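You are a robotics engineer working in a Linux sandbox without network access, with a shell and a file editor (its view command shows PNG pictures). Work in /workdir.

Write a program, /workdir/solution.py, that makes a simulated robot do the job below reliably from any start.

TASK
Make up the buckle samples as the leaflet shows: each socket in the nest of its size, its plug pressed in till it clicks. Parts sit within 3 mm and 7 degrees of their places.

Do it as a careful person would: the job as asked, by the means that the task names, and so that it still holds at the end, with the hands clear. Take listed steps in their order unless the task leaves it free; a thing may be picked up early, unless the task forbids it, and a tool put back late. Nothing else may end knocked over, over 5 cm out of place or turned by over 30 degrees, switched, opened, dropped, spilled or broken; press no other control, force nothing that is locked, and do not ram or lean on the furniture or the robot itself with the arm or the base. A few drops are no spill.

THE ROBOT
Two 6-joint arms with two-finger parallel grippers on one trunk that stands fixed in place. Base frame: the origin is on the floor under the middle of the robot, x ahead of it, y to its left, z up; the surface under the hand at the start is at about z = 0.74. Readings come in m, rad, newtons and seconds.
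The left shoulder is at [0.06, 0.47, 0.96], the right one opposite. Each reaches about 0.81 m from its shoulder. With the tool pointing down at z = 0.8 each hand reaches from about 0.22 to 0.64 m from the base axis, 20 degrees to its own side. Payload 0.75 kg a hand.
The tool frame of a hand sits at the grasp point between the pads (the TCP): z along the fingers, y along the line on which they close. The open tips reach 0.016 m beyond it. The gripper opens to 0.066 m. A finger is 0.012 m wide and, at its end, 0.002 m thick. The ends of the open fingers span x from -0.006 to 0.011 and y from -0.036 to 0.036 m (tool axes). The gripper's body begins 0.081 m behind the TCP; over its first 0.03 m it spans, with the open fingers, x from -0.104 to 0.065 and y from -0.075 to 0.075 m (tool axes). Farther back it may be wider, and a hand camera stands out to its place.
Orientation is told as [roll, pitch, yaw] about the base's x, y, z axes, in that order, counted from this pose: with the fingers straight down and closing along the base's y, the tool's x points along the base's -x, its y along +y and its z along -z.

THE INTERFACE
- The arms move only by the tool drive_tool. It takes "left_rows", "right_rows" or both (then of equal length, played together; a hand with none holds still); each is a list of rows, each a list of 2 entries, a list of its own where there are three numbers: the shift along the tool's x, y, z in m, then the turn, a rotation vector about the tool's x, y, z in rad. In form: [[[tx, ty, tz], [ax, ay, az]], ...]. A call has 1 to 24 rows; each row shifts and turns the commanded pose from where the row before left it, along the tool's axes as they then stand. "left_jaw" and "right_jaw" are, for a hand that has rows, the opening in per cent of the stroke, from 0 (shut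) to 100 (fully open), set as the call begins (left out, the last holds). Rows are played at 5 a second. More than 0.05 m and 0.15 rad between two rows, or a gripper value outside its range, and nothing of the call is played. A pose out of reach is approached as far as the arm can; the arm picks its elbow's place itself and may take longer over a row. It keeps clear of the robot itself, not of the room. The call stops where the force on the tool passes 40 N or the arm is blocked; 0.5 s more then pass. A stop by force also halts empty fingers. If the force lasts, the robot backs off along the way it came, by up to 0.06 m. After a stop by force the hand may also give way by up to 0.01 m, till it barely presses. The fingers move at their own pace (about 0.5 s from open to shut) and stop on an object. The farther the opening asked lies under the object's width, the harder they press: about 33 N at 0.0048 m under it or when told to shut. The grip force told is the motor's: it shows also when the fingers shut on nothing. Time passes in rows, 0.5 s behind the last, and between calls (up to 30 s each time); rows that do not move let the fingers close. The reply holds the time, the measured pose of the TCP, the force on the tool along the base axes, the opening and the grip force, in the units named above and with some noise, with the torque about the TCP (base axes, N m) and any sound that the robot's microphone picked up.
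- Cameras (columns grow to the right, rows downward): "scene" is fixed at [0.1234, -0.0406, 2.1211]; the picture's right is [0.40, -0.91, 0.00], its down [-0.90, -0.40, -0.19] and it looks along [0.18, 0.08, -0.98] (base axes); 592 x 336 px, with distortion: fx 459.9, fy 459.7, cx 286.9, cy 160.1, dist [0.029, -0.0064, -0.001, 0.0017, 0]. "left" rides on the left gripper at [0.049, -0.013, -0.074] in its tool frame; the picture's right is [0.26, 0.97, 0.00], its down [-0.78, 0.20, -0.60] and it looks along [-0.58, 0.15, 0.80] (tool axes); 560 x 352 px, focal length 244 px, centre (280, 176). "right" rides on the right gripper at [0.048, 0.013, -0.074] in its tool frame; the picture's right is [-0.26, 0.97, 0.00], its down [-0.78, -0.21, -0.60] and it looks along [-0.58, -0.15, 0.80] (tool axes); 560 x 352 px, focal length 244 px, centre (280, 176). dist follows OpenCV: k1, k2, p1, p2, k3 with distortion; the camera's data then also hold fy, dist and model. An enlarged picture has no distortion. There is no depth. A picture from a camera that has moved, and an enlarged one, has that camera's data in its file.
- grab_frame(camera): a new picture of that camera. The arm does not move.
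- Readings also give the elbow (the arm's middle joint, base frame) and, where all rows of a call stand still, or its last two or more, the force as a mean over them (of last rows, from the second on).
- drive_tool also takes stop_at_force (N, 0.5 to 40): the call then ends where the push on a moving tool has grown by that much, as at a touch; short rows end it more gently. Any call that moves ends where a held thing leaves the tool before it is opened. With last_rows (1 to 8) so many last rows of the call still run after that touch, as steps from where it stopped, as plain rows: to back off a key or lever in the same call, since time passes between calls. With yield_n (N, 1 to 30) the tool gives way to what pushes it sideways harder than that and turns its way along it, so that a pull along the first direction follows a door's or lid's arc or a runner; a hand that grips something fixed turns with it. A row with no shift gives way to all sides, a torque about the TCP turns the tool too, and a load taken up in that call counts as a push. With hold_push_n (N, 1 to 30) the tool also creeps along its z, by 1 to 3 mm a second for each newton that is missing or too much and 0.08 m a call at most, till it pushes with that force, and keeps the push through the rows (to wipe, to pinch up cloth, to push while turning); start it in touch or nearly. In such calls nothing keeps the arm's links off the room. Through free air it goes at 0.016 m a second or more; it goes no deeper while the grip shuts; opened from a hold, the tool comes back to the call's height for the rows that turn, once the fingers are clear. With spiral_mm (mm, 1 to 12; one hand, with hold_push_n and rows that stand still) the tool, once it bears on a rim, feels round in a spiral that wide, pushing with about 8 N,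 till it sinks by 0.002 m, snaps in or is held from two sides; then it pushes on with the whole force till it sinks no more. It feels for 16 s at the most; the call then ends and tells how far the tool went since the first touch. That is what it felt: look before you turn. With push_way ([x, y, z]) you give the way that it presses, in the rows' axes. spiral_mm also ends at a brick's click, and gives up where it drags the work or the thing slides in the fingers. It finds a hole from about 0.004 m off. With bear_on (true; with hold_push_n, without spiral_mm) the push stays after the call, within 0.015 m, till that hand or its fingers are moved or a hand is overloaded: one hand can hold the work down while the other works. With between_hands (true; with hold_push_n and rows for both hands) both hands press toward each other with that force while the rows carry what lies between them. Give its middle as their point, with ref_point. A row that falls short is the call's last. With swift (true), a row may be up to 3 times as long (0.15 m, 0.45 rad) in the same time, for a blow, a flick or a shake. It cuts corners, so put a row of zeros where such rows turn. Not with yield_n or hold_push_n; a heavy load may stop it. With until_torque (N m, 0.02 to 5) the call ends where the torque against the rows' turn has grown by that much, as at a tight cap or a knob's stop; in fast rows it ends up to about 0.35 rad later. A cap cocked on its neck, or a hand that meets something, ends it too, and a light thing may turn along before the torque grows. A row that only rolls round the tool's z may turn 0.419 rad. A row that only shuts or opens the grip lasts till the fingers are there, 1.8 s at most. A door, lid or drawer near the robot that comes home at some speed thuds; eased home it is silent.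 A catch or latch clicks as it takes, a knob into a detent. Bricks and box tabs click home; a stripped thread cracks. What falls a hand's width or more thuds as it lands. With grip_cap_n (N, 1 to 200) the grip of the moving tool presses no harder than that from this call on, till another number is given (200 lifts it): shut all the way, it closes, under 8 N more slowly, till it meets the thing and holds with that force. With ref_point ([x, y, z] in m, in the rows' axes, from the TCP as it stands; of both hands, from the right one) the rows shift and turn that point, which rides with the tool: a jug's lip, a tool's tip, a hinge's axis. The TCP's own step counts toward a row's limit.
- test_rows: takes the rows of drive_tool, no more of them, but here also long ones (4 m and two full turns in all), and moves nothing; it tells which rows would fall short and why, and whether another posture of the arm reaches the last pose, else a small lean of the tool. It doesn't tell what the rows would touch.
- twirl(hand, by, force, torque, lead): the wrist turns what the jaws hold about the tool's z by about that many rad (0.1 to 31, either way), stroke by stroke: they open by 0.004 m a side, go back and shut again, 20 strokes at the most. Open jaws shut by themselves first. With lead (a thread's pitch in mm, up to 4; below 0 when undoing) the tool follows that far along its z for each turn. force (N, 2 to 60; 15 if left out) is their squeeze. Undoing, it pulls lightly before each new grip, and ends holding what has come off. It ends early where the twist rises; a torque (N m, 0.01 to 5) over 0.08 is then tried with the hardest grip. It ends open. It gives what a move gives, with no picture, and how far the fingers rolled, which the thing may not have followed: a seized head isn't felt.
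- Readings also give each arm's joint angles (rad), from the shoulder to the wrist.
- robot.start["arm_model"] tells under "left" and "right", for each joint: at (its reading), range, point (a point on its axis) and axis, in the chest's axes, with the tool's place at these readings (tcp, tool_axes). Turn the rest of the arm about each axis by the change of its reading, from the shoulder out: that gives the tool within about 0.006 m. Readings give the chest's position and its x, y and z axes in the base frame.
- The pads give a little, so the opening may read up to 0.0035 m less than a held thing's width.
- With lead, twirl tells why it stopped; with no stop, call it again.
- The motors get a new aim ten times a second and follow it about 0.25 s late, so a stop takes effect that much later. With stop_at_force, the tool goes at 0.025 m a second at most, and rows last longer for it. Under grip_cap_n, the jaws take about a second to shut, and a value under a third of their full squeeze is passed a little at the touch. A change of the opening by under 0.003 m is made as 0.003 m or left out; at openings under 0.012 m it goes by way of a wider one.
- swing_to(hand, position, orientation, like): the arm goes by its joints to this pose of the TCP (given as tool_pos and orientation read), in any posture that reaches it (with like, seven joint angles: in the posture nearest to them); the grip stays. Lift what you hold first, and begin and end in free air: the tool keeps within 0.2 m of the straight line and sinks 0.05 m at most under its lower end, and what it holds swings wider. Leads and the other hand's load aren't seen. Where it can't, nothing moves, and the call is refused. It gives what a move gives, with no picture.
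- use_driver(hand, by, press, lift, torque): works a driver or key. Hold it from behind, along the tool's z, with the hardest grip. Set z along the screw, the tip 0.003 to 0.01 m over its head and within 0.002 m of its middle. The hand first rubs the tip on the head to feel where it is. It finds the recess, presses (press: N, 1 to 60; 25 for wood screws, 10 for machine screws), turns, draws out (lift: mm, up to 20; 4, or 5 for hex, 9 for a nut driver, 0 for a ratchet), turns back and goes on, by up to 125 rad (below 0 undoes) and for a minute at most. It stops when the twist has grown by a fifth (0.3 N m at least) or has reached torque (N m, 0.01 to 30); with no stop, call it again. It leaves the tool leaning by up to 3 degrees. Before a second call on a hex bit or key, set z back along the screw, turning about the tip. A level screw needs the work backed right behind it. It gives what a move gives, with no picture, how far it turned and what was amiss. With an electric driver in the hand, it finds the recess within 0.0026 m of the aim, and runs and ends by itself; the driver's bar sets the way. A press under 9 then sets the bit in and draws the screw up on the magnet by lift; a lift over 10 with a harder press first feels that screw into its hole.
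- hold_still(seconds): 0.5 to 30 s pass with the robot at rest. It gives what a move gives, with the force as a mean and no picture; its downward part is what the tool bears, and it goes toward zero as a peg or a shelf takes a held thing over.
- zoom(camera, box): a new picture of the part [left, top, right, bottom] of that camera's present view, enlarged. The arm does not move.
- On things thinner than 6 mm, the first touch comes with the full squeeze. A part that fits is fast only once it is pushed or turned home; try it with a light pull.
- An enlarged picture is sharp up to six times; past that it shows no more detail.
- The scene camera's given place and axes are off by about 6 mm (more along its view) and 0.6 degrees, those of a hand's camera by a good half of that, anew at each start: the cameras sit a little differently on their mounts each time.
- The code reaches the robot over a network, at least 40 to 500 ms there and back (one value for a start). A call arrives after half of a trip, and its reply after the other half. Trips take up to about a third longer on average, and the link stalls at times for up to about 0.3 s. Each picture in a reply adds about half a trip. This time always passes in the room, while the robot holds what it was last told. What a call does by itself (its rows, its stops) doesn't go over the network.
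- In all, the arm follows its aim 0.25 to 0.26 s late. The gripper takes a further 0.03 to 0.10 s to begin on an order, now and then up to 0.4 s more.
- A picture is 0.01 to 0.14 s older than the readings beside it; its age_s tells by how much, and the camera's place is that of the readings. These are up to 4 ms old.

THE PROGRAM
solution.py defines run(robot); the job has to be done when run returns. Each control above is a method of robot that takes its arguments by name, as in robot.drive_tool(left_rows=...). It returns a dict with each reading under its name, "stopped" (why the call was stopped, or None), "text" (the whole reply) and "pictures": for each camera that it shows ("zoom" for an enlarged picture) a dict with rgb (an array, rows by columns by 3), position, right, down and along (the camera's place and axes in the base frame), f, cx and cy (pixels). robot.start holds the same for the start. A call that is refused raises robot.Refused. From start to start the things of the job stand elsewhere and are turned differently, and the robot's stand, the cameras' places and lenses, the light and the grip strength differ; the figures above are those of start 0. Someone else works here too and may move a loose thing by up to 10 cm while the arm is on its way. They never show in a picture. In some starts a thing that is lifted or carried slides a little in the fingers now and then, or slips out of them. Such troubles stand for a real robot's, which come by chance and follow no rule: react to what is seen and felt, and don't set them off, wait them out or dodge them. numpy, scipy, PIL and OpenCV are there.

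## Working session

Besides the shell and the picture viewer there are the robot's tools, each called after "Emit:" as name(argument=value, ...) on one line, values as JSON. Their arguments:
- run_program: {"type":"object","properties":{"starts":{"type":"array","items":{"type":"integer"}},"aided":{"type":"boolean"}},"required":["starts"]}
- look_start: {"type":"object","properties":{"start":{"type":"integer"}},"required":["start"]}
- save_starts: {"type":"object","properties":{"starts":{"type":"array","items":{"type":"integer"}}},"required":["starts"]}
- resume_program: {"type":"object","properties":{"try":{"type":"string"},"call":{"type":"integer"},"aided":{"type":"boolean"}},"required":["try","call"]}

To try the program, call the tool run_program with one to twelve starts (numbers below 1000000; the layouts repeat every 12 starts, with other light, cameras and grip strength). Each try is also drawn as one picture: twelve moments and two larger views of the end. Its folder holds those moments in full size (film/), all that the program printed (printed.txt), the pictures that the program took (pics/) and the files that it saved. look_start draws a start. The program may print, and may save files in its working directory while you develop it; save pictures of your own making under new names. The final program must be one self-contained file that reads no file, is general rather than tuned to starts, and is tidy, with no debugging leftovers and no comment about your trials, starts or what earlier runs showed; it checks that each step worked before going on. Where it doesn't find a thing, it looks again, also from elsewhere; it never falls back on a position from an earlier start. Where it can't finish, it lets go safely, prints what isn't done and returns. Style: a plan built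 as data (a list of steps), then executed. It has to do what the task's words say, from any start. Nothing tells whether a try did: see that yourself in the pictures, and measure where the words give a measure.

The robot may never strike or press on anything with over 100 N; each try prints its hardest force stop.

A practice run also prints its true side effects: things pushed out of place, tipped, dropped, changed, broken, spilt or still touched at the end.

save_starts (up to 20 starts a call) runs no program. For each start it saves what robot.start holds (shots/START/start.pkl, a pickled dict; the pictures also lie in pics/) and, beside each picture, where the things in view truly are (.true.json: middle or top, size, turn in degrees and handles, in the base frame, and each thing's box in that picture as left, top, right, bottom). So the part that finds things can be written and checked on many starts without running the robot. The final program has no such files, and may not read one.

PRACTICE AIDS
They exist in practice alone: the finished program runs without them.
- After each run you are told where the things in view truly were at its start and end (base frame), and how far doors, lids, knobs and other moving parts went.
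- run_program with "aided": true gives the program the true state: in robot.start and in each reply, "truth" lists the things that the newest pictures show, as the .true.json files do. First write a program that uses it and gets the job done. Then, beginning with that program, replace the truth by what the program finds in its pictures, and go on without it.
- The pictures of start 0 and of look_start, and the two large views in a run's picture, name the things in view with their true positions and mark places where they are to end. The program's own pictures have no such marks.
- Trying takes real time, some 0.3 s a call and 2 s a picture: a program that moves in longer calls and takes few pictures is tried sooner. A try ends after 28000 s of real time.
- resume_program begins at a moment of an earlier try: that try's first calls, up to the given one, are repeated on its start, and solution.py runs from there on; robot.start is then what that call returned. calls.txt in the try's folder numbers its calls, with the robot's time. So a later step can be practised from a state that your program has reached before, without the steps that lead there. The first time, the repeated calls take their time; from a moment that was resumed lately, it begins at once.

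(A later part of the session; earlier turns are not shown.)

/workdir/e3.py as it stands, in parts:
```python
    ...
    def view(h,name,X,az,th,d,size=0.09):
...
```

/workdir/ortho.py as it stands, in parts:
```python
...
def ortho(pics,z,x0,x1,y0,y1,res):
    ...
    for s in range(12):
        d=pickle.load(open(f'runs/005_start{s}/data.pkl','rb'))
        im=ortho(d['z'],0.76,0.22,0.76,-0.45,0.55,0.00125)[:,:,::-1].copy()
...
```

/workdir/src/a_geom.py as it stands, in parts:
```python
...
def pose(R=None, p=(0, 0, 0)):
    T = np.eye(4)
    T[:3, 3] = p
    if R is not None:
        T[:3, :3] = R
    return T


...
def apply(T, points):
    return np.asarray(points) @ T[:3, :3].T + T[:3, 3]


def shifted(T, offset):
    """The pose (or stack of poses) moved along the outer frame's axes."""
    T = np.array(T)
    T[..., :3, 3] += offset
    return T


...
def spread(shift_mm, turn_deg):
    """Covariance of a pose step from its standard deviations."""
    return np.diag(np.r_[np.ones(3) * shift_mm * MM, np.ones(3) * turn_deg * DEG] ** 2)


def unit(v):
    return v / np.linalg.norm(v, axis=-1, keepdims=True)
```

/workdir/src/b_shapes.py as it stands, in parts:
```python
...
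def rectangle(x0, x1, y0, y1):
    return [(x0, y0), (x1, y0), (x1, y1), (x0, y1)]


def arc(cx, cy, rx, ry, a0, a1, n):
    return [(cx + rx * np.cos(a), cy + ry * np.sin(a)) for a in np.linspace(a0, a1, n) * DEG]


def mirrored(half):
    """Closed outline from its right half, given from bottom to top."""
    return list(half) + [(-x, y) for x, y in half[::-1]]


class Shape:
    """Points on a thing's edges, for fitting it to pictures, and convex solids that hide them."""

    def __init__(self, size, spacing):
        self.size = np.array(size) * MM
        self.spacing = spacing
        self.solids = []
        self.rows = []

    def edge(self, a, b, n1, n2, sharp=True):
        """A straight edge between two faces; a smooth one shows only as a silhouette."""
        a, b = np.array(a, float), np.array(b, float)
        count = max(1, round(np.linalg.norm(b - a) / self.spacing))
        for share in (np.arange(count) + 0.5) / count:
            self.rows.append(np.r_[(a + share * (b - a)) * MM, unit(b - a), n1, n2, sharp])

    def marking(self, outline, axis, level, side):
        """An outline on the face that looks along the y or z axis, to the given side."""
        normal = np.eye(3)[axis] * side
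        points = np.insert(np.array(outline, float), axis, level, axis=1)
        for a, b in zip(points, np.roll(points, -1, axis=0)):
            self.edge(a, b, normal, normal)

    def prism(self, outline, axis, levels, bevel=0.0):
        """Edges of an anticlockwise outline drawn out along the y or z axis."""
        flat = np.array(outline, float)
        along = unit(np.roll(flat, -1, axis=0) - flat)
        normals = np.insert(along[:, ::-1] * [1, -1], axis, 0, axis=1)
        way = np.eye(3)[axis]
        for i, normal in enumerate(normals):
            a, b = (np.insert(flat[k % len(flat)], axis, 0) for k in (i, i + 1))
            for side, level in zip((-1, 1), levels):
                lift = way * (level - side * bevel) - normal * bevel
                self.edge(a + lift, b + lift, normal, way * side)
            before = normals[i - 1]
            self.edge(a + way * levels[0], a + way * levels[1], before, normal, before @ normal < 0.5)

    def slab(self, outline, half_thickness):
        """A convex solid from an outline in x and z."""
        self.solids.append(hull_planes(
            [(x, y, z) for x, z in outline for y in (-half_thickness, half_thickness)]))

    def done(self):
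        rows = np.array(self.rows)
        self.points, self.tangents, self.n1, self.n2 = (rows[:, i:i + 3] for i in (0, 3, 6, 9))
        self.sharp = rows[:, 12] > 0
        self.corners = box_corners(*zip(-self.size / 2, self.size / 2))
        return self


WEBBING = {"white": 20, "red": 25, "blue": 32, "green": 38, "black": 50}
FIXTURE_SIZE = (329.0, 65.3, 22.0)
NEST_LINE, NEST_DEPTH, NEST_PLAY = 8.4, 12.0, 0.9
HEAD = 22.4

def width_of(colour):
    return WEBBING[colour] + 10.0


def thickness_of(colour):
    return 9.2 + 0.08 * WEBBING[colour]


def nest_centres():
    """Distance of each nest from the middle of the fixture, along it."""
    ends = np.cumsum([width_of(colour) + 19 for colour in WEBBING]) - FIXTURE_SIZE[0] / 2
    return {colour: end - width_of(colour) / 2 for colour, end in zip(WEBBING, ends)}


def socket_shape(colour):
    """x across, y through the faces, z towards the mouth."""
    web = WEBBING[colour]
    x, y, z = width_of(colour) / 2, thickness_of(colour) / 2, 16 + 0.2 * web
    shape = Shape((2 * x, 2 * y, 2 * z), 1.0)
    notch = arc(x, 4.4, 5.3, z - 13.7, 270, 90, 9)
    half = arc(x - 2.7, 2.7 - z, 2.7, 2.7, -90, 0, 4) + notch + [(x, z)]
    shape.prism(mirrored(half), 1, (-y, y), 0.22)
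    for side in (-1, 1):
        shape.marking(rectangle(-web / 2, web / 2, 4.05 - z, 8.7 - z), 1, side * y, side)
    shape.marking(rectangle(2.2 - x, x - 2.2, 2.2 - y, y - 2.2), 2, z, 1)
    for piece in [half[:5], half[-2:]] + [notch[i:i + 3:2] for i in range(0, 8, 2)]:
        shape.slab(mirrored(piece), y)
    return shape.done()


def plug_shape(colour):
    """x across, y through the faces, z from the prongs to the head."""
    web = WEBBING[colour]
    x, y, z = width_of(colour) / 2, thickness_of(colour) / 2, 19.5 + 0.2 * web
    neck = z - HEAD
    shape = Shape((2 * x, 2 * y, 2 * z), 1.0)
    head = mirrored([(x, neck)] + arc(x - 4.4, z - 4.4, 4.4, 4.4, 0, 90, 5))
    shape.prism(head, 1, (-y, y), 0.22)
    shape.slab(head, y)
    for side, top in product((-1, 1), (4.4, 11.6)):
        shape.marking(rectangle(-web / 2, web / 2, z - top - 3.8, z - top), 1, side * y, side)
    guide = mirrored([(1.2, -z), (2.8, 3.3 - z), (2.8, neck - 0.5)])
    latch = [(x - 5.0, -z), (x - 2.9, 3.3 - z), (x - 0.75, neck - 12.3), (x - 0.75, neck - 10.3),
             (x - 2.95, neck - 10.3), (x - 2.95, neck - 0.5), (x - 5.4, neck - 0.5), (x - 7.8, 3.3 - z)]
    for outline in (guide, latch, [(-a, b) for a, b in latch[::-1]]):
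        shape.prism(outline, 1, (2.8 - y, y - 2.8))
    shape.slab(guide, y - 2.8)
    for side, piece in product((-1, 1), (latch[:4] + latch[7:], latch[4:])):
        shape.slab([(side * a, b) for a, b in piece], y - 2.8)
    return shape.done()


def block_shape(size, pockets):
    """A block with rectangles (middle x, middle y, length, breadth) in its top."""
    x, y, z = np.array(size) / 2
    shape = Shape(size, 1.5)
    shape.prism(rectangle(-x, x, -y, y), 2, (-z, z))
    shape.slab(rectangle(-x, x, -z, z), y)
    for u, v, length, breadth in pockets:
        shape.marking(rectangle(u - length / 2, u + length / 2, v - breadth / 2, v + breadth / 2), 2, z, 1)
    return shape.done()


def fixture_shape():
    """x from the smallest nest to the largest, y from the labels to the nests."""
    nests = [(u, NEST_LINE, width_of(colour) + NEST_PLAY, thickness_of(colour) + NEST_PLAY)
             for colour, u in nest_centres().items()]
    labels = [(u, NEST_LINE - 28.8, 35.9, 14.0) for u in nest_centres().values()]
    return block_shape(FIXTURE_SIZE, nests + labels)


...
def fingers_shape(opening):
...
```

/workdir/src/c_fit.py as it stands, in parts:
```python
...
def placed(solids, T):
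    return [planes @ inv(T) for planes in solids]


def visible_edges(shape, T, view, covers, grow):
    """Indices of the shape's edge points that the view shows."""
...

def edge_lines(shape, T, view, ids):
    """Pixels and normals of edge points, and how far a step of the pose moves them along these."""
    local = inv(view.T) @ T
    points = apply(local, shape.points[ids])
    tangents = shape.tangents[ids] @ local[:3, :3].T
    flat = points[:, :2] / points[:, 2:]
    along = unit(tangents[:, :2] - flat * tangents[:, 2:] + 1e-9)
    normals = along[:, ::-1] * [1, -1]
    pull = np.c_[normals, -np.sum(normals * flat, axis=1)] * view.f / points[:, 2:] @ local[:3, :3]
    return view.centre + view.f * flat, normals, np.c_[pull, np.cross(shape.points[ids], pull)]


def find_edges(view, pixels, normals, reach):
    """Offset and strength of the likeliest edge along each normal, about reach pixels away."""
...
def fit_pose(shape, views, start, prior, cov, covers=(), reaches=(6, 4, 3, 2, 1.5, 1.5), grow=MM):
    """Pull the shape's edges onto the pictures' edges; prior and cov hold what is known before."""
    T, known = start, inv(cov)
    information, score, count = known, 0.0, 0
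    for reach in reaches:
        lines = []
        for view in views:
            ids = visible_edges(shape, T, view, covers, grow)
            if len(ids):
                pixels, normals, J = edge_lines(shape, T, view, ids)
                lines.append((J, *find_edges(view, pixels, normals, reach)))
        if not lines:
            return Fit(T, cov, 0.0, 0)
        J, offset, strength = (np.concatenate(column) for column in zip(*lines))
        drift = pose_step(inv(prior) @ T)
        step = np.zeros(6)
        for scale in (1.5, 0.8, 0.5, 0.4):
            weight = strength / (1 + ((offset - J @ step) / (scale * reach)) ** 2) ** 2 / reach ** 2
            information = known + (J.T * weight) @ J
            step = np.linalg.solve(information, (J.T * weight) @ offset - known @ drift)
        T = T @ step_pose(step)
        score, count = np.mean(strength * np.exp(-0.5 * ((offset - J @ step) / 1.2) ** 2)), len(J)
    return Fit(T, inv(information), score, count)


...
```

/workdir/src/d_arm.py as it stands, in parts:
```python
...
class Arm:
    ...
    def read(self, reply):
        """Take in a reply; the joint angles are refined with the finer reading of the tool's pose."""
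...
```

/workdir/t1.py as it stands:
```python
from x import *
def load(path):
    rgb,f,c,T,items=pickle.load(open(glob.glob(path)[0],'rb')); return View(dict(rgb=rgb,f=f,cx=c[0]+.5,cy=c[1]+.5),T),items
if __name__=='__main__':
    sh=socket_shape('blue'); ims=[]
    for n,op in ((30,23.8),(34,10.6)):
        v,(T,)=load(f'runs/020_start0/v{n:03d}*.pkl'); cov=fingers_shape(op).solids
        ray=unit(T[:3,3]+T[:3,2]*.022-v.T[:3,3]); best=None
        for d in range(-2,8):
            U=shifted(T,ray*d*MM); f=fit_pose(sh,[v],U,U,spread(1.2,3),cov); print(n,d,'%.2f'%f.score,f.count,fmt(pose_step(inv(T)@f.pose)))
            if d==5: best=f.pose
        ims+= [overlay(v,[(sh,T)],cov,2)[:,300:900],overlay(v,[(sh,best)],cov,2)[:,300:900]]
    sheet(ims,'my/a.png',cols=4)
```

View /workdir/my/a.png

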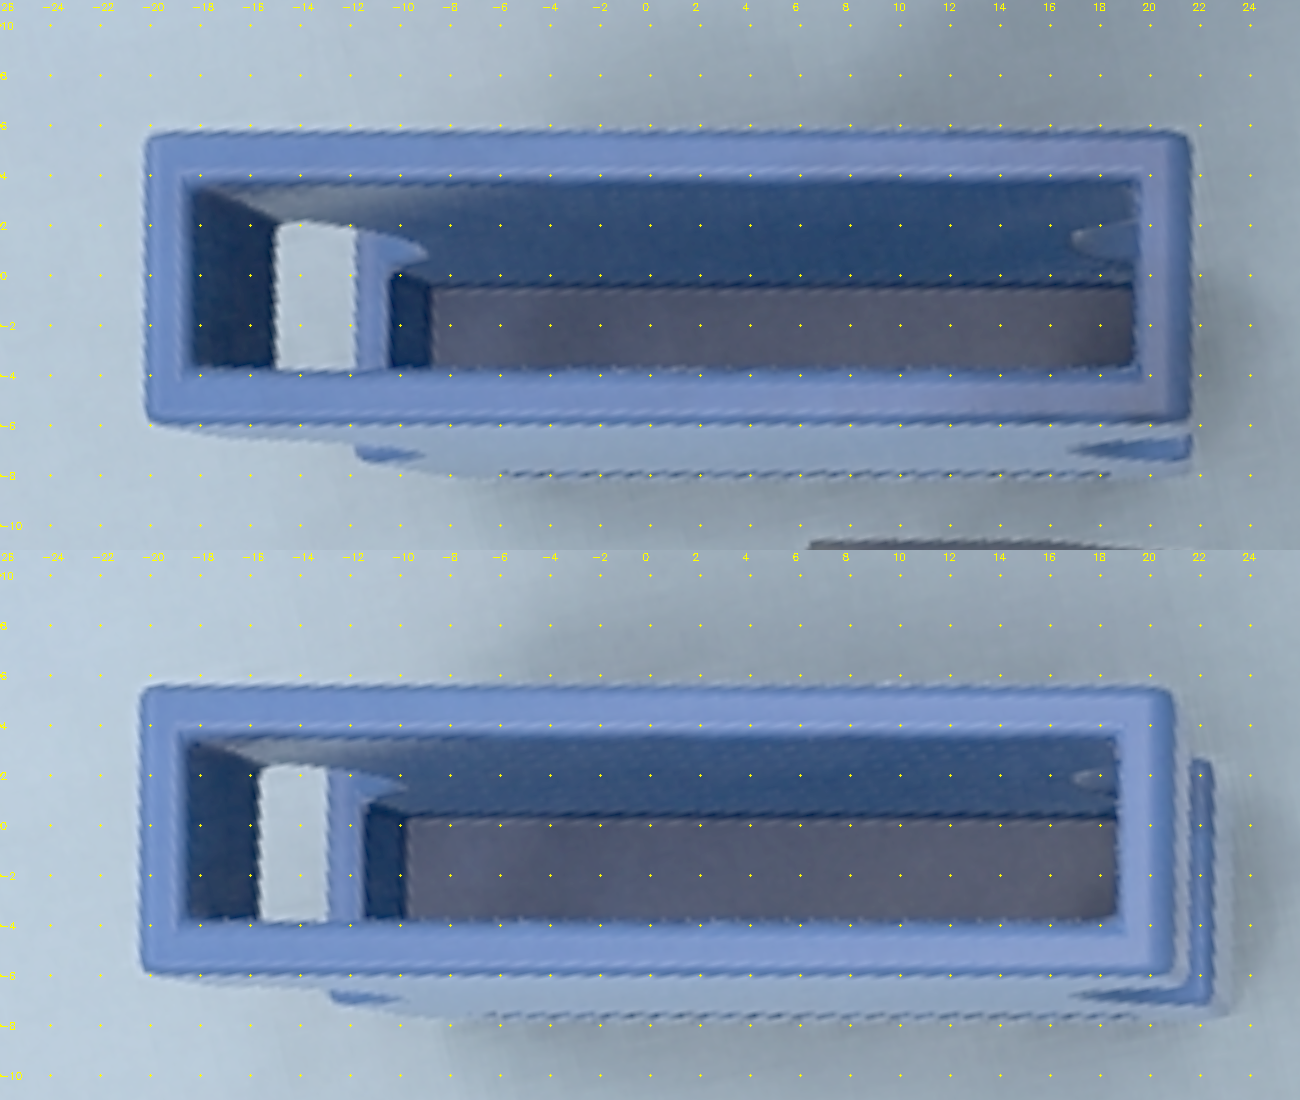

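```bash
cd /workdir && python3 - <<'E'
p='src/b_shapes.py'; s=open(p).read()
s=s.replace('''    def edge(self, a, b, n1, n2, sharp=True):
        """A straight edge between two faces; a smooth one shows only as a silhouette."""
        a, b = np.array(a, float), np.array(b, float)
        count = max(1, round(np.linalg.norm(b - a) / self.spacing))
        for share in (np.arange(count) + 0.5) / count:
            self.rows.append(np.r_[(a + share * (b - a)) * MM, unit(b - a), n1, n2, sharp])
''','''    def edge(self, a, b, n1, n2, sharp=True, radius=0.0):
        """A straight edge between two faces; a smooth one shows only as a silhouette.
        The points of a long edge share its errors, so each of them weighs less."""
        a, b = np.array(a, float), np.array(b, float)
        count = max(1, round(np.linalg.norm(b - a) / self.spacing))
        for share in (np.arange(count) + 0.5) / count:
            self.rows.append(np.r_[(a + share * (b - a)) * MM, unit(b - a), n1, n2, sharp,
                                   radius * MM, min(1.0, (12 / count) ** self.sharing)])
''')
s=s.replace('''    def __init__(self, size, spacing):
        self.size = np.array(size) * MM
        self.spacing = spacing
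''','''    def __init__(self, size, spacing, sharing=0.8):
        self.size = np.array(size) * MM
        self.spacing, self.sharing = spacing, sharing
''')
s=s.replace("levels, bevel=0.0):","levels, radius=0.0):")
s=s.replace('''                lift = way * (level - side * bevel) - normal * bevel
                self.edge(a + lift, b + lift, normal, way * side)
            before = normals[i - 1]
            self.edge(a + way * levels[0], a + way * levels[1], before, normal, before @ normal < 0.5)
''','''                self.edge(a + way * level, b + way * level, normal, way * side, True, radius)
            before = normals[i - 1]
            sharp = before @ normal < 0.5
            self.edge(a + way * levels[0], a + way * levels[1], before, normal, sharp, radius * sharp)
''')
s=s.replace("self.sharp = rows[:, 12] > 0\n","self.sharp, self.radii, self.weights = rows[:, 12] > 0, rows[:, 13:14], rows[:, 14]\n")
s=s.replace("shape = Shape(size, 1.5)","shape = Shape(size, 1.5, 0.4)")
s=s.replace("(-y, y), 0.22)","(-y, y), 0.75)")
open(p,'w').write(s)
p='src/c_fit.py'; s=open(p).read()
s=s.replace('''def edge_lines(shape, T, view, ids):
    """Pixels and normals of edge points, and how far a step of the pose moves them along these."""
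    local = inv(view.T) @ T
    points = apply(local, shape.points[ids])
''','''def rounded_points(shape, ids, eye):
    """Where rounded edges seem to lie from an eye in the shape's axes."""
    n1, n2, sight = shape.n1[ids], shape.n2[ids], eye - shape.points[ids]
    middle = unit(n1 + n2)
    rim = unit(np.cross(shape.tangents[ids], sight))
    rim *= np.sign(np.sum(rim * middle, axis=1, keepdims=True))
    both = np.minimum(np.sum(sight * n1, axis=1), np.sum(sight * n2, axis=1))[:, None] > 0
    axis = (n1 + n2) / (1 + np.sum(n1 * n2, axis=1, keepdims=True)).clip(0.5)
    return shape.points[ids] + shape.radii[ids] * (np.where(both, middle, rim) - axis)


def edge_lines(shape, T, view, ids):
    """Pixels and normals of edge points, and how far a step of the pose moves them along these."""
    local = inv(view.T) @ T
    points = apply(local, rounded_points(shape, ids, inv(local)[:3, 3]))
''')
s=s.replace("lines.append((J, *find_edges(view, pixels, normals, reach)))","lines.append((J, shape.weights[ids], *find_edges(view, pixels, normals, reach)))")
s=s.replace("J, offset, strength = (np","J, share, offset, strength = (np")
s=s.replace("weight = strength / (1","weight = share * strength / (1")
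s=s.replace("score, count = np.mean(strength * np.exp(-0.5 * ((offset - J @ step) / 1.2) ** 2)), len(J)","score = np.average(strength * np.exp(-0.5 * ((offset - J @ step) / 1.2) ** 2), weights=share)\n        count = len(J)")
open(p,'w').write(s)
E
cat pm.py | head -80; python3 t1.py
```

```text
from dev import *
WEB=dict(white=20,red=25,blue=32,green=38,black=50)
P=dict(t0=9.0,t1=0.08,bev=0.15,notch=5.5,rf=2.7,slot0=4.0,slot1=8.3,slotw=0.0,wallx=2.0,wally=2.2,collar=9.0,foot=18.0,
       head=22.0,rh=4.0,s0=4.2,s1=7.8,s2=11.3,s3=15.0,pt0=5.4,pt1=0.0,cw0=2.75,cw1=0.0,ro=2.6,ri=5.6,bz=10.3,bo=0.4,bm=1.8,tipx=4.7,tipz=3.0,bi=7.3,tt=1.5,
       gap=18.0,end=18.0,cl=1.0,ct=1.0,far=24.0,near=41.0,fh=20.0,depth=12.0,laby=28.5,labw=18,labh=7)
def socket_shape(w,P=P):
    W,T,H=w+10,P['t0']+P['t1']*w,32+0.4*w; x,z=W/2,H/2
    lo,hi=-z+P['foot'],z-P['collar']; r=P['rf']
    notch=arc(x,(lo+hi)/2,P['notch'],(hi-lo)/2,270,90,9)
    half=arc(x-r,-z+r,r,r,-90,0,4)+notch+[(x,z)]
    s=Shape((W,T,H),1.0); s.prism(mirrored(half),1,(-T/2,T/2),P['bev'])
    for side in (-1,1): s.marking(rectangle(-w/2-P['slotw'],w/2+P['slotw'],-z+P['slot0'],-z+P['slot1']),1,side*T/2,side)
    s.marking(rectangle(-x+P['wallx'],x-P['wallx'],-T/2+P['wally'],T/2-P['wally']),2,z,1)
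    s.slab(mirrored(half[:5]),T/2); s.slab(mirrored(half[-2:]),T/2)
    for i in range(0,8,2): s.slab(mirrored([notch[i],notch[i+2]]),T/2)
    return s.done()
def plug_shape(w,P=P):
    W,T,H=w+10,P['t0']+P['t1']*w,39+0.4*w; x,z=W/2,H/2; r=P['rh']; neck=z-P['head']
    s=Shape((W,T,H),1.0)
    head=mirrored([(x,neck)]+arc(x-r,z-r,r,r,0,90,5)); s.prism(head,1,(-T/2,T/2),P['bev']); s.slab(head,T/2)
    for side in (-1,1):
        for a,b in ((P['s0'],P['s1']),(P['s2'],P['s3'])): s.marking(rectangle(-w/2,w/2,z-b,z-a),1,side*T/2,side)
    t=(P['pt0']+P['pt1']*(w-25))/2; c=P['cw0']+P['cw1']*(w-25)
    mid=mirrored([(c-P['tt'],-z),(c,-z+P['tipz']),(c,neck-0.5)]); s.prism(mid,1,(-t,t)); s.slab(mid,t)
    arm=[(x-P['tipx'],-z),(x-P['bm']-0.9,-z+P['tipz']),(x-P['bo'],neck-P['bz']-2),(x-P['bo'],neck-P['bz']),(x-P['ro'],neck-P['bz']),(x-P['ro'],neck-0.5),(x-P['ri'],neck-0.5),(x-P['bi'],-z+P['tipz'])]
    for o in (arm,[(-a,b) for a,b in arm[::-1]]):
        s.prism(o,1,(-t,t)); s.slab(o[:4]+o[-1:] if o is arm else o[4:]+o[:1],t)
    return s.done()
def nests(P=P):
    out={}; x=0
    for c,w in WEB.items():
        out[c]=x+(w+10+P['cl'])/2; x+=w+10+P['cl']+P['gap']
    x-=P['gap']
    return {c:v-x/2 for c,v in out.items()},x/2+P['end']
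def fixture_shape(P=P):
    N,L=nests(P); s=Shape((2*L,65,20),2.5)
    o=rectangle(-L,L,-P['near'],P['far']); s.prism(o,2,(-P['fh'],0)); s.solids.append(hull_planes(box_corners((-L,L),(-P['near'],P['far']),(-P['fh'],0))))
    for c,w in WEB.items():
        a,b=(w+10+P['cl'])/2,(P['t0']+P['t1']*w+P['ct'])/2
        s.marking(rectangle(N[c]-a,N[c]+a,-b,b),2,0,1)
        s.marking(rectangle(N[c]-P['labw'],N[c]+P['labw'],-P['laby']-P['labh'],-P['laby']+P['labh']),2,0,1)
    return s.done()
def refine(data,names,iters=4,reach=1.5):
    """data: list of [builder, view, T, covers, priorcov]"""
    for it in range(iters):
        A=np.zeros((len(names),)*2); b=np.zeros(len(names)); sc=[]
        for d in data:
            mk,v,T,cov=d[:4]; s=mk(P); f=fit_pose(s,[v],T,T,d[4] if len(d)>4 else spread(10,10),cov,reaches=(3,2,1.5,1.5)); d[2]=T=f.pose; sc.append(f.score)
            ids=visible_edges(s,T,v,cov,MM); px,n,J=edge_lines(s,T,v,ids); off,st=find_edges(v,px,n,reach if it>1 else 2.5)
            w=st/(1+(off/(0.8 if it>1 else 2))**2)**2; D=[]
            for k in names:
                e=1e-4; s2=mk({**P,k:P[k]+e})
                if len(s2.points)!=len(s.points): e=-e; s2=mk({**P,k:P[k]+e})
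                D.append(np.sum((v.project(apply(T,s2.points[ids]))[0]-px)*n,1)/e if len(s2.points)==len(s.points) else 0*off)
            D=np.array(D).T; H=(J.T*w)@J+inv(d[4] if len(d)>4 else spread(10,10)); X=(J.T*w)@D
            A+=(D.T*w)@D-X.T@np.linalg.solve(H,X); b+=(D.T*w)@off-X.T@np.linalg.solve(H,(J.T*w)@off)
        C=inv(A+np.eye(len(names))*2); dx=C@b
        for k,x in zip(names,dx): P[k]+=x
    print('scores',np.round(sc,2)); print({k:(round(float(P[k]),3),round(float(np.sqrt(C[i,i])*0.5),3)) for i,k in enumerate(names)})
30 -2 0.79 239 [-0.01 -0.14 1.77 | 0.31 -0.15 0.15]
30 -1 0.79 240 [-0.02 -0.13 1.69 | 0.31 -0.16 0.15]
30 0 0.83 275 [0.01 0.23 -2.33 | -0.41 -0.14 -0.07]
30 1 0.83 281 [0.17 0.22 -2.56 | -0.48 -0.07 0.03]
30 2 0.80 370 [-0.01 0.34 -3.01 | -0.34 -0.09 -0.00]
30 3 0.79 359 [-0.02 0.37 -3.07 | -0.23 -0.09 0.00]
30 4 0.78 354 [-0.02 0.32 -3.14 | -0.43 -0.10 0.02]
30 5 0.83 278 [-0.02 0.25 -3.20 | -0.66 -0.13 0.07]
30 6 0.67 359 [-1.14 0.59 -5.46 | -0.41 0.44 -0.03]
30 7 0.74 246 [-1.13 1.11 -5.61 | 0.65 0.30 0.45]
34 -2 0.63 200 [-0.00 -0.02 0.52 | 0.07 -0.18 -0.33]
34 -1 0.63 199 [-0.05 -0.01 0.43 | 0.04 -0.08 -0.32]
34 0 0.63 198 [-0.09 -0.02 0.34 | -0.02 0.02 -0.30]
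34 1 0.66 202 [-0.47 0.13 -1.15 | -0.21 -0.43 -0.35]
34 2 0.67 200 [-0.52 0.15 -1.25 | -0.17 -0.32 -0.32]
34 3 0.73 216 [-1.00 0.40 -3.33 | -0.35 -1.06 -0.01]
34 4 0.59 203 [0.18 0.39 -3.18 | -0.30 0.84 0.68]
34 5 0.56 211 [-0.35 0.65 -4.86 | -0.53 0.78 0.83]
34 6 0.56 214 [-0.97 0.78 -5.72 | -0.45 -0.46 0.99]
34 7 0.56 213 [-0.84 0.91 -7.33 | -0.65 -0.12 1.26]
```

```bash
cd /workdir && cat > pm2.py <<'E'
from t1 import *
import sys
P=dict(r=0.75,t0=9.2,nd=5.3,nz=4.4,nh=13.7,rf=2.7,s0=4.05,s1=8.7,sw=0.0,wx=2.2,wy=2.2,
  head=22.4,rh=4.4,p0=4.4,p1=8.2,p2=11.6,p3=15.4,pw=0.0,pt=2.8,gw=2.8,gt=1.2,tz=3.3,l0=5.0,l1=2.9,l2=0.75,z2=12.3,z3=10.3,l4=2.95,l6=5.4,l7=7.8,pr=0.0,
  fl=329.0,fw=65.3,fh=22.0,line=8.4,px=0.9,py=0.9,lab=28.8,lw=35.9,lh=14.0,fr=0.0,lx=0.0)
def sock(colour,P):
    web=WEBBING[colour]; x,y,z=width_of(colour)/2,(P['t0']+.08*web)/2,16+.2*web
    shape=Shape((2*x,2*y,2*z),1.0); notch=arc(x,P['nz'],P['nd'],z-P['nh'],270,90,9); rf=P['rf']
    half=arc(x-rf,rf-z,rf,rf,-90,0,4)+notch+[(x,z)]
    shape.prism(mirrored(half),1,(-y,y),P['r'])
    for side in (-1,1): shape.marking(rectangle(-web/2-P['sw'],web/2+P['sw'],P['s0']-z,P['s1']-z),1,side*y,side)
    shape.marking(rectangle(P['wx']-x,x-P['wx'],P['wy']-y,y-P['wy']),2,z,1)
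    for piece in [half[:5],half[-2:]]+[notch[i:i+3:2] for i in range(0,8,2)]: shape.slab(mirrored(piece),y)
    return shape.done()
def plug(colour,P):
    web=WEBBING[colour]; x,y,z=width_of(colour)/2,(P['t0']+.08*web)/2,19.5+.2*web; neck=z-P['head']; rh=P['rh']
    shape=Shape((2*x,2*y,2*z),1.0); head=mirrored([(x,neck)]+arc(x-rh,z-rh,rh,rh,0,90,5))
    shape.prism(head,1,(-y,y),P['r']); shape.slab(head,y)
    for side,(a,b) in product((-1,1),((P['p0'],P['p1']),(P['p2'],P['p3']))): shape.marking(rectangle(-web/2-P['pw'],web/2+P['pw'],z-b,z-a),1,side*y,side)
    guide=mirrored([(P['gt'],-z),(P['gw'],P['tz']-z),(P['gw'],neck-.5)])
    latch=[(x-P['l0'],-z),(x-P['l1'],P['tz']-z),(x-P['l2'],neck-P['z2']),(x-P['l2'],neck-P['z3']),(x-P['l4'],neck-P['z3']),(x-P['l4'],neck-.5),(x-P['l6'],neck-.5),(x-P['l7'],P['tz']-z)]
    t=y-P['pt']
    for o in (guide,latch,[(-a,b) for a,b in latch[::-1]]): shape.prism(o,1,(-t,t),P['pr'])
    shape.slab(guide,t)
    for side,piece in product((-1,1),(latch[:4]+latch[7:],latch[4:])): shape.slab([(side*a,b) for a,b in piece],t)
    return shape.done()
def fixt(colour,P):
    x,y=P['fl']/2,P['fw']/2; shape=Shape((2*x,2*y,22),1.5,0.4)
    shape.prism(rectangle(-x,x,-y,y),2,(11-P['fh'],11),P['fr']); shape.slab(rectangle(-x,x,11-P['fh'],11),y)
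    for c,u in nest_centres().items():
        for a,v,l,b in ((u,P['line'],width_of(c)+P['px'],thickness_of(c)+P['py']),(u+P['lx'],P['line']-P['lab'],P['lw'],P['lh'])):
            shape.marking(rectangle(a-l/2,a+l/2,v-b/2,v+b/2),2,11,1)
    return shape.done()
MK=dict(socket=sock,plug=plug,fixture=fixt)
def gather(runs):
    out=[]
    for r in runs:
        n=0; cur=None; op=66
        for l in open(r+'/printed.txt'):
            w=l.split()
            if l.startswith('====='): cur=w[1:3]; op=66; held=None
            if l.startswith('closed'): op=float(w[1])*1000
            if l.startswith('  seen'): op+=8; held=None
            if l.startswith('see ') or l.startswith('held'):
                n+=1; v,(T,)=load(r+'/v%03d*.pkl'%n)
                c,k=cur if w[0]=='held' else ('fixture','fixture') if w[1]=='fixture' else w[1:3]
                cov=fingers_shape(op).solids
                if w[0]=='held': held=placed((socket_shape if k=='socket' else plug_shape)(c).solids,T)
                elif cur and held: cov=cov+held
                out.append([c,k,v,T,cov,(r[5:],n,w[0])])
    return out
def refine(data,names,iters=4):
    for it in range(iters):
        A=np.zeros((len(names),)*2); b=np.zeros(len(names)); sc=[]; cache={}
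        for d in data:
            c,k,v,T,cov=d[:5]
            if (c,k) not in cache: cache[c,k]=MK[k](c,P),[MK[k](c,{**P,n:P[n]+1e-4}) for n in names]
            s,s2=cache[c,k]; f=fit_pose(s,[v],T,T,spread(5,5),cov,reaches=(3,2,1.5,1.5)); d[3]=T=f.pose; sc.append(f.score)
            if f.score<0.55: continue
            ids=visible_edges(s,T,v,cov,MM); px,n,J=edge_lines(s,T,v,ids); off,st=find_edges(v,px,n,1.5 if it>1 else 2.5)
            w=s.weights[ids]*st/(1+(off/(0.8 if it>1 else 2))**2)**2
            D=np.array([np.sum((edge_lines(u,T,v,ids)[0]-px)*n,1)/1e-4 if len(u.points)==len(s.points) else 0*off for u in s2]).T
            H=(J.T*w)@J+inv(spread(5,5)); X=(J.T*w)@D
            A+=(D.T*w)@D-X.T@np.linalg.solve(H,X); b+=(D.T*w)@off-X.T@np.linalg.solve(H,(J.T*w)@off)
        C=inv(A+np.eye(len(names))*2); dx=C@b
        for k,x in zip(names,dx): P[k]+=x*1.3
        print('mean score %.3f'%np.mean(sc),len(sc))
    print(' '.join('%s=%.2f(%.2f)'%(k,P[k],np.sqrt(C[i,i])) for i,k in enumerate(names)))
if __name__=='__main__':
    data=gather(['runs/018_start0','runs/020_start0','runs/020_start4'])
    P['fr']=0.01; P['pr']=0.01
    if sys.argv[1]=='f': refine([d for d in data if d[1]=='fixture'],'fl fw fh line px py lab lw lh fr lx'.split(),7)
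    else:
        refine([d for d in data if d[1]=='socket'],'r t0 nd nz nh rf s0 s1 sw wx wy'.split(),6)
        refine([d for d in data if d[1]=='plug'],'r t0 head rh p0 p1 p2 p3 pw pt gw gt tz l0 l1 l2 z2 z3 l4 l6 l7 pr'.split(),6)
E
(python3 pm2.py f > my/f.txt &  python3 pm2.py p; wait; cat my/f.txt)
```

```text
mean score 0.716 127
mean score 0.722 127
mean score 0.723 127
mean score 0.723 127
mean score 0.723 127
mean score 0.722 127
r=0.56(0.02) t0=9.30(0.01) nd=5.35(0.01) nz=4.51(0.01) nh=13.66(0.01) rf=2.90(0.05) s0=4.01(0.03) s1=8.78(0.02) sw=0.08(0.02) wx=2.06(0.01) wy=2.25(0.01)
mean score 0.720 60
mean score 0.737 60
mean score 0.740 60
mean score 0.742 60
mean score 0.743 60
mean score 0.744 60
r=0.22(0.04) t0=9.23(0.02) head=23.03(0.04) rh=4.00(0.06) p0=4.33(0.03) p1=8.18(0.03) p2=11.92(0.03) p3=15.72(0.03) pw=-0.02(0.03) pt=2.69(0.03) gw=2.87(0.03) gt=-0.73(0.23) tz=2.61(0.14) l0=5.63(0.10) l1=2.77(0.04) l2=0.63(0.03) z2=12.76(0.24) z3=10.82(0.08) l4=2.86(0.03) l6=5.00(0.06) l7=7.91(0.03) pr=0.09(0.08)
mean score 0.760 87
mean score 0.776 87
mean score 0.777 87
mean score 0.777 87
mean score 0.777 87
mean score 0.777 87
mean score 0.777 87
fl=328.54(0.10) fw=64.67(0.05) fh=21.88(0.12) line=8.37(0.02) px=0.62(0.02) py=0.71(0.02) lab=28.77(0.02) lw=35.95(0.02) lh=14.05(0.01) fr=-0.26(0.09) lx=-0.03(0.02)
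```

```bash
cd /workdir && python3 - <<'E'
p='src/b_shapes.py'; s=open(p).read()
for a,b in [("(329.0, 65.3, 22.0)","(328.7, 64.85, 22.0)"),("8.4, 12.0, 0.9","8.4, 12.0, 0.68"),("HEAD = 22.4","HEAD = 23.0"),("9.2 + 0.08","9.25 + 0.08"),
("    ends = np.cumsum([width_of(colour) + 19 for colour in WEBBING]) - FIXTURE_SIZE[0] / 2\n","    ends = np.cumsum([width_of(colour) + 19 for colour in WEBBING]) - 164.5\n"),
("arc(x, 4.4, 5.3, z - 13.7,","arc(x, 4.5, 5.35, z - 13.66,"),("arc(x - 2.7, 2.7 - z, 2.7, 2.7,","arc(x - 2.9, 2.9 - z, 2.9, 2.9,"),
("mirrored(half), 1, (-y, y), 0.75)","mirrored(half), 1, (-y, y), 0.52)"),("4.05 - z, 8.7 - z","4.0 - z, 8.8 - z"),("rectangle(2.2 - x, x - 2.2, 2.2 - y","rectangle(2.05 - x, x - 2.05, 2.2 - y"),
("arc(x - 4.4, z - 4.4, 4.4, 4.4,","arc(x - 4, z - 4, 4, 4,"),("head, 1, (-y, y), 0.75)","head, 1, (-y, y), 0.27)"),("(4.4, 11.6)","(4.35, 11.9)"),
("[(1.2, -z), (2.8, 3.3 - z), (2.8, neck - 0.5)]","[(0.6, -z), (2.85, 2.7 - z), (2.85, neck - 0.5)]"),
("""    latch = [(x - 5.0, -z), (x - 2.9, 3.3 - z), (x - 0.75, neck - 12.3), (x - 0.75, neck - 10.3),
             (x - 2.95, neck - 10.3), (x - 2.95, neck - 0.5), (x - 5.4, neck - 0.5), (x - 7.8, 3.3 - z)]""",
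"""    latch = [(x - 5.6, -z), (x - 2.8, 2.7 - z), (x - 0.65, neck - 12.7), (x - 0.65, neck - 10.8),
             (x - 2.85, neck - 10.8), (x - 2.85, neck - 0.5), (x - 5.0, neck - 0.5), (x - 7.9, 2.7 - z)]"""),
("(2.8 - y, y - 2.8)","(2.7 - y, y - 2.7)"),("guide, y - 2.8","guide, y - 2.7"),("piece], y - 2.8","piece], y - 2.7"),("35.9, 14.0","36.0, 14.0")]:
    assert a in s,a; s=s.replace(a,b)
open(p,'w').write(s)
E
cat > t3.py <<'E'
from pm2 import *
data=gather(['runs/020_start0','runs/020_start4']); F=fixture_shape(); rng=np.random.default_rng(1); bad=[]
for c,k,v,T,cov,tag in data:
    s=F if k=='fixture' else (socket_shape if k=='socket' else plug_shape)(c)
    if k=='fixture': continue
    ray=unit(T[:3,3]-v.T[:3,3]); fits=[]
    for d in (-4,-2,0,2,4):
        U=shifted(T,ray*d*MM); f=fit_pose(s,[v],U,U,spread(2,3),cov); fits.append((f.score,(f.pose[:3,3]-T[:3,3])@ray*1000))
    b=max(fits); rivals=[a for a in fits if abs(a[1]-b[1])>1.5]; r=max(rivals) if rivals else (0,0)
    if r[0]>b[0]-0.05 or abs(b[1])>1.5: print(tag,c,k,'best %.2f %.1f rival %.2f %.1f'%(*b,*r))
print(len(data))
E
python3 t3.py
```

```text
('020_start0', 10, 'held') white socket best 0.63 -0.3 rival 0.61 1.2
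('020_start0', 30, 'see') blue socket best 0.85 3.2 rival 0.77 -1.7
('020_start0', 31, 'held') blue socket best 0.71 1.5 rival 0.68 -0.2
('020_start0', 32, 'held') blue socket best 0.69 1.7 rival 0.64 0.1
('020_start0', 34, 'held') blue socket best 0.69 1.7 rival 0.65 0.0
('020_start0', 36, 'held') blue socket best 0.68 0.5 rival 0.64 3.6
('020_start0', 38, 'see') blue socket best 0.41 -4.1 rival 0.41 -2.3
('020_start0', 40, 'see') blue plug best 0.75 2.0 rival 0.00 0.0
('020_start0', 41, 'see') blue plug best 0.59 1.8 rival 0.57 -0.4
('020_start0', 44, 'see') blue socket best 0.64 -0.0 rival 0.62 -2.0
('020_start0', 46, 'see') blue socket best 0.47 1.9 rival 0.46 3.9
('020_start0', 47, 'held') blue plug best 0.71 -5.4 rival 0.62 -2.8
('020_start0', 48, 'see') blue socket best 0.58 3.8 rival 0.58 1.9
('020_start0', 49, 'see') blue plug best 0.32 4.2 rival 0.31 -4.0
('020_start0', 51, 'see') green socket best 0.89 2.6 rival 0.80 0.4
('020_start0', 52, 'see') green socket best 0.88 1.7 rival 0.00 0.0
('020_start0', 69, 'held') green plug best 0.50 2.0 rival 0.41 -0.7
('020_start0', 70, 'see') green socket best 0.45 0.2 rival 0.40 -1.7
('020_start0', 84, 'see') black plug best 0.75 1.6 rival 0.48 -3.0
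('020_start0', 85, 'see') black plug best 0.72 2.8 rival 0.00 0.0
('020_start0', 88, 'see') black socket best 0.80 4.3 rival 0.79 2.4
('020_start0', 90, 'see') black socket best 0.77 0.1 rival 0.77 3.5
('020_start0', 91, 'held') black plug best 0.73 1.9 rival 0.67 -0.2
('020_start0', 92, 'see') black socket best 0.76 -1.6 rival 0.75 -0.0
('020_start0', 93, 'see') black plug best 0.65 3.1 rival 0.64 1.5
('020_start4', 31, 'held') blue socket best 0.79 1.9 rival 0.70 -1.1
('020_start4', 32, 'held') blue socket best 0.88 2.7 rival 0.72 -1.3
('020_start4', 34, 'held') blue socket best 0.88 2.8 rival 0.65 -0.8
('020_start4', 36, 'held') blue socket best 0.83 2.6 rival 0.71 0.9
('020_start4', 40, 'see') blue plug best 0.76 1.9 rival 0.00 0.0
('020_start4', 41, 'see') blue plug best 0.71 2.1 rival 0.68 0.0
('020_start4', 42, 'held') blue plug best 0.89 2.0 rival 0.60 -3.5
('020_start4', 43, 'held') blue plug best 0.79 2.5 rival 0.75 0.9
('020_start4', 44, 'see') blue socket best 0.77 3.9 rival 0.73 2.0
('020_start4', 45, 'held') blue plug best 0.90 1.9 rival 0.71 0.3
('020_start4', 46, 'see') blue socket best 0.82 -2.1 rival 0.81 -4.0
('020_start4', 48, 'see') blue socket best 0.82 3.9 rival 0.82 2.0
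('020_start4', 49, 'see') blue plug best 0.72 2.1 rival 0.66 -1.1
('020_start4', 63, 'see') green plug best 0.89 1.8 rival 0.72 0.0
('020_start4', 64, 'held') green plug best 0.93 3.4 rival 0.30 -2.2
('020_start4', 65, 'held') green plug best 0.96 3.6 rival 0.40 -2.9
('020_start4', 66, 'see') green socket best 0.00 4.0 rival 0.00 2.0
('020_start4', 67, 'held') green plug best 0.95 3.6 rival 0.41 -4.3
('020_start4', 68, 'see') green socket best 0.00 4.0 rival 0.00 2.0
('020_start4', 69, 'held') green plug best 0.96 3.6 rival 0.38 -4.7
('020_start4', 70, 'see') green socket best 0.00 4.0 rival 0.00 2.0
('020_start4', 73, 'see') black socket best 0.88 2.4 rival 0.86 0.8
('020_start4', 74, 'see') black socket best 0.89 2.1 rival 0.00 0.0
('020_start4', 82, 'see') black socket best 0.82 2.3 rival 0.00 0.0
('020_start4', 85, 'see') black plug best 0.68 2.6 rival 0.00 0.0
('020_start4', 88, 'see') black socket best 0.83 3.6 rival 0.80 1.6
('020_start4', 90, 'see') black socket best 0.86 3.4 rival 0.84 -4.2
('020_start4', 91, 'held') black plug best 0.80 1.9 rival 0.00 0.0
('020_start4', 92, 'see') black socket best 0.77 -4.3 rival 0.76 3.8
('020_start4', 93, 'see') black plug best 0.79 2.7 rival 0.77 1.1
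188
```

```bash
cd /workdir
python3 - <<'E'
import pickle,cv2,numpy as np
from ortho import ortho
ims=[]
for s in range(12):
    d=pickle.load(open(f'runs/005_start{s}/data.pkl','rb'))
    if s<2: print(len(d['z']),[round(p['f']) for p in d['z']],d['z'][0]['rgb'].shape,d['z'][0].keys(),d['scene'].keys())
    im=ortho(d['z'],0.76,0.18,0.86,-0.5,0.6,0.0017)[:,:,::-1].copy(); cv2.putText(im,str(s),(5,20),0,0.7,(0,255,255),2); ims.append(im)
cv2.imwrite('my/a.png',np.vstack([np.hstack(ims[i:i+3]) for i in range(0,12,3)]))
E
```

```text
12 [1838, 1832, 1832, 1832, 1840, 1834, 1832, 1832, 1834, 1832, 1832, 1834] (335, 592, 3) dict_keys(['position', 'right', 'down', 'along', 'f', 'cx', 'cy', 'age_s', 'rgb']) dict_keys(['position', 'right', 'down', 'along', 'f', 'cx', 'cy', 'fy', 'dist', 'model', 'age_s', 'rgb'])
15 [1417, 1417, 1416, 1417, 1420, 1420, 1416, 1416, 1417, 1424, 1418, 1417, 1416, 1417, 1417] (335, 592, 3) dict_keys(['position', 'right', 'down', 'along', 'f', 'cx', 'cy', 'age_s', 'rgb']) dict_keys(['position', 'right', 'down', 'along', 'f', 'cx', 'cy', 'fy', 'dist', 'model', 'age_s', 'rgb'])
```

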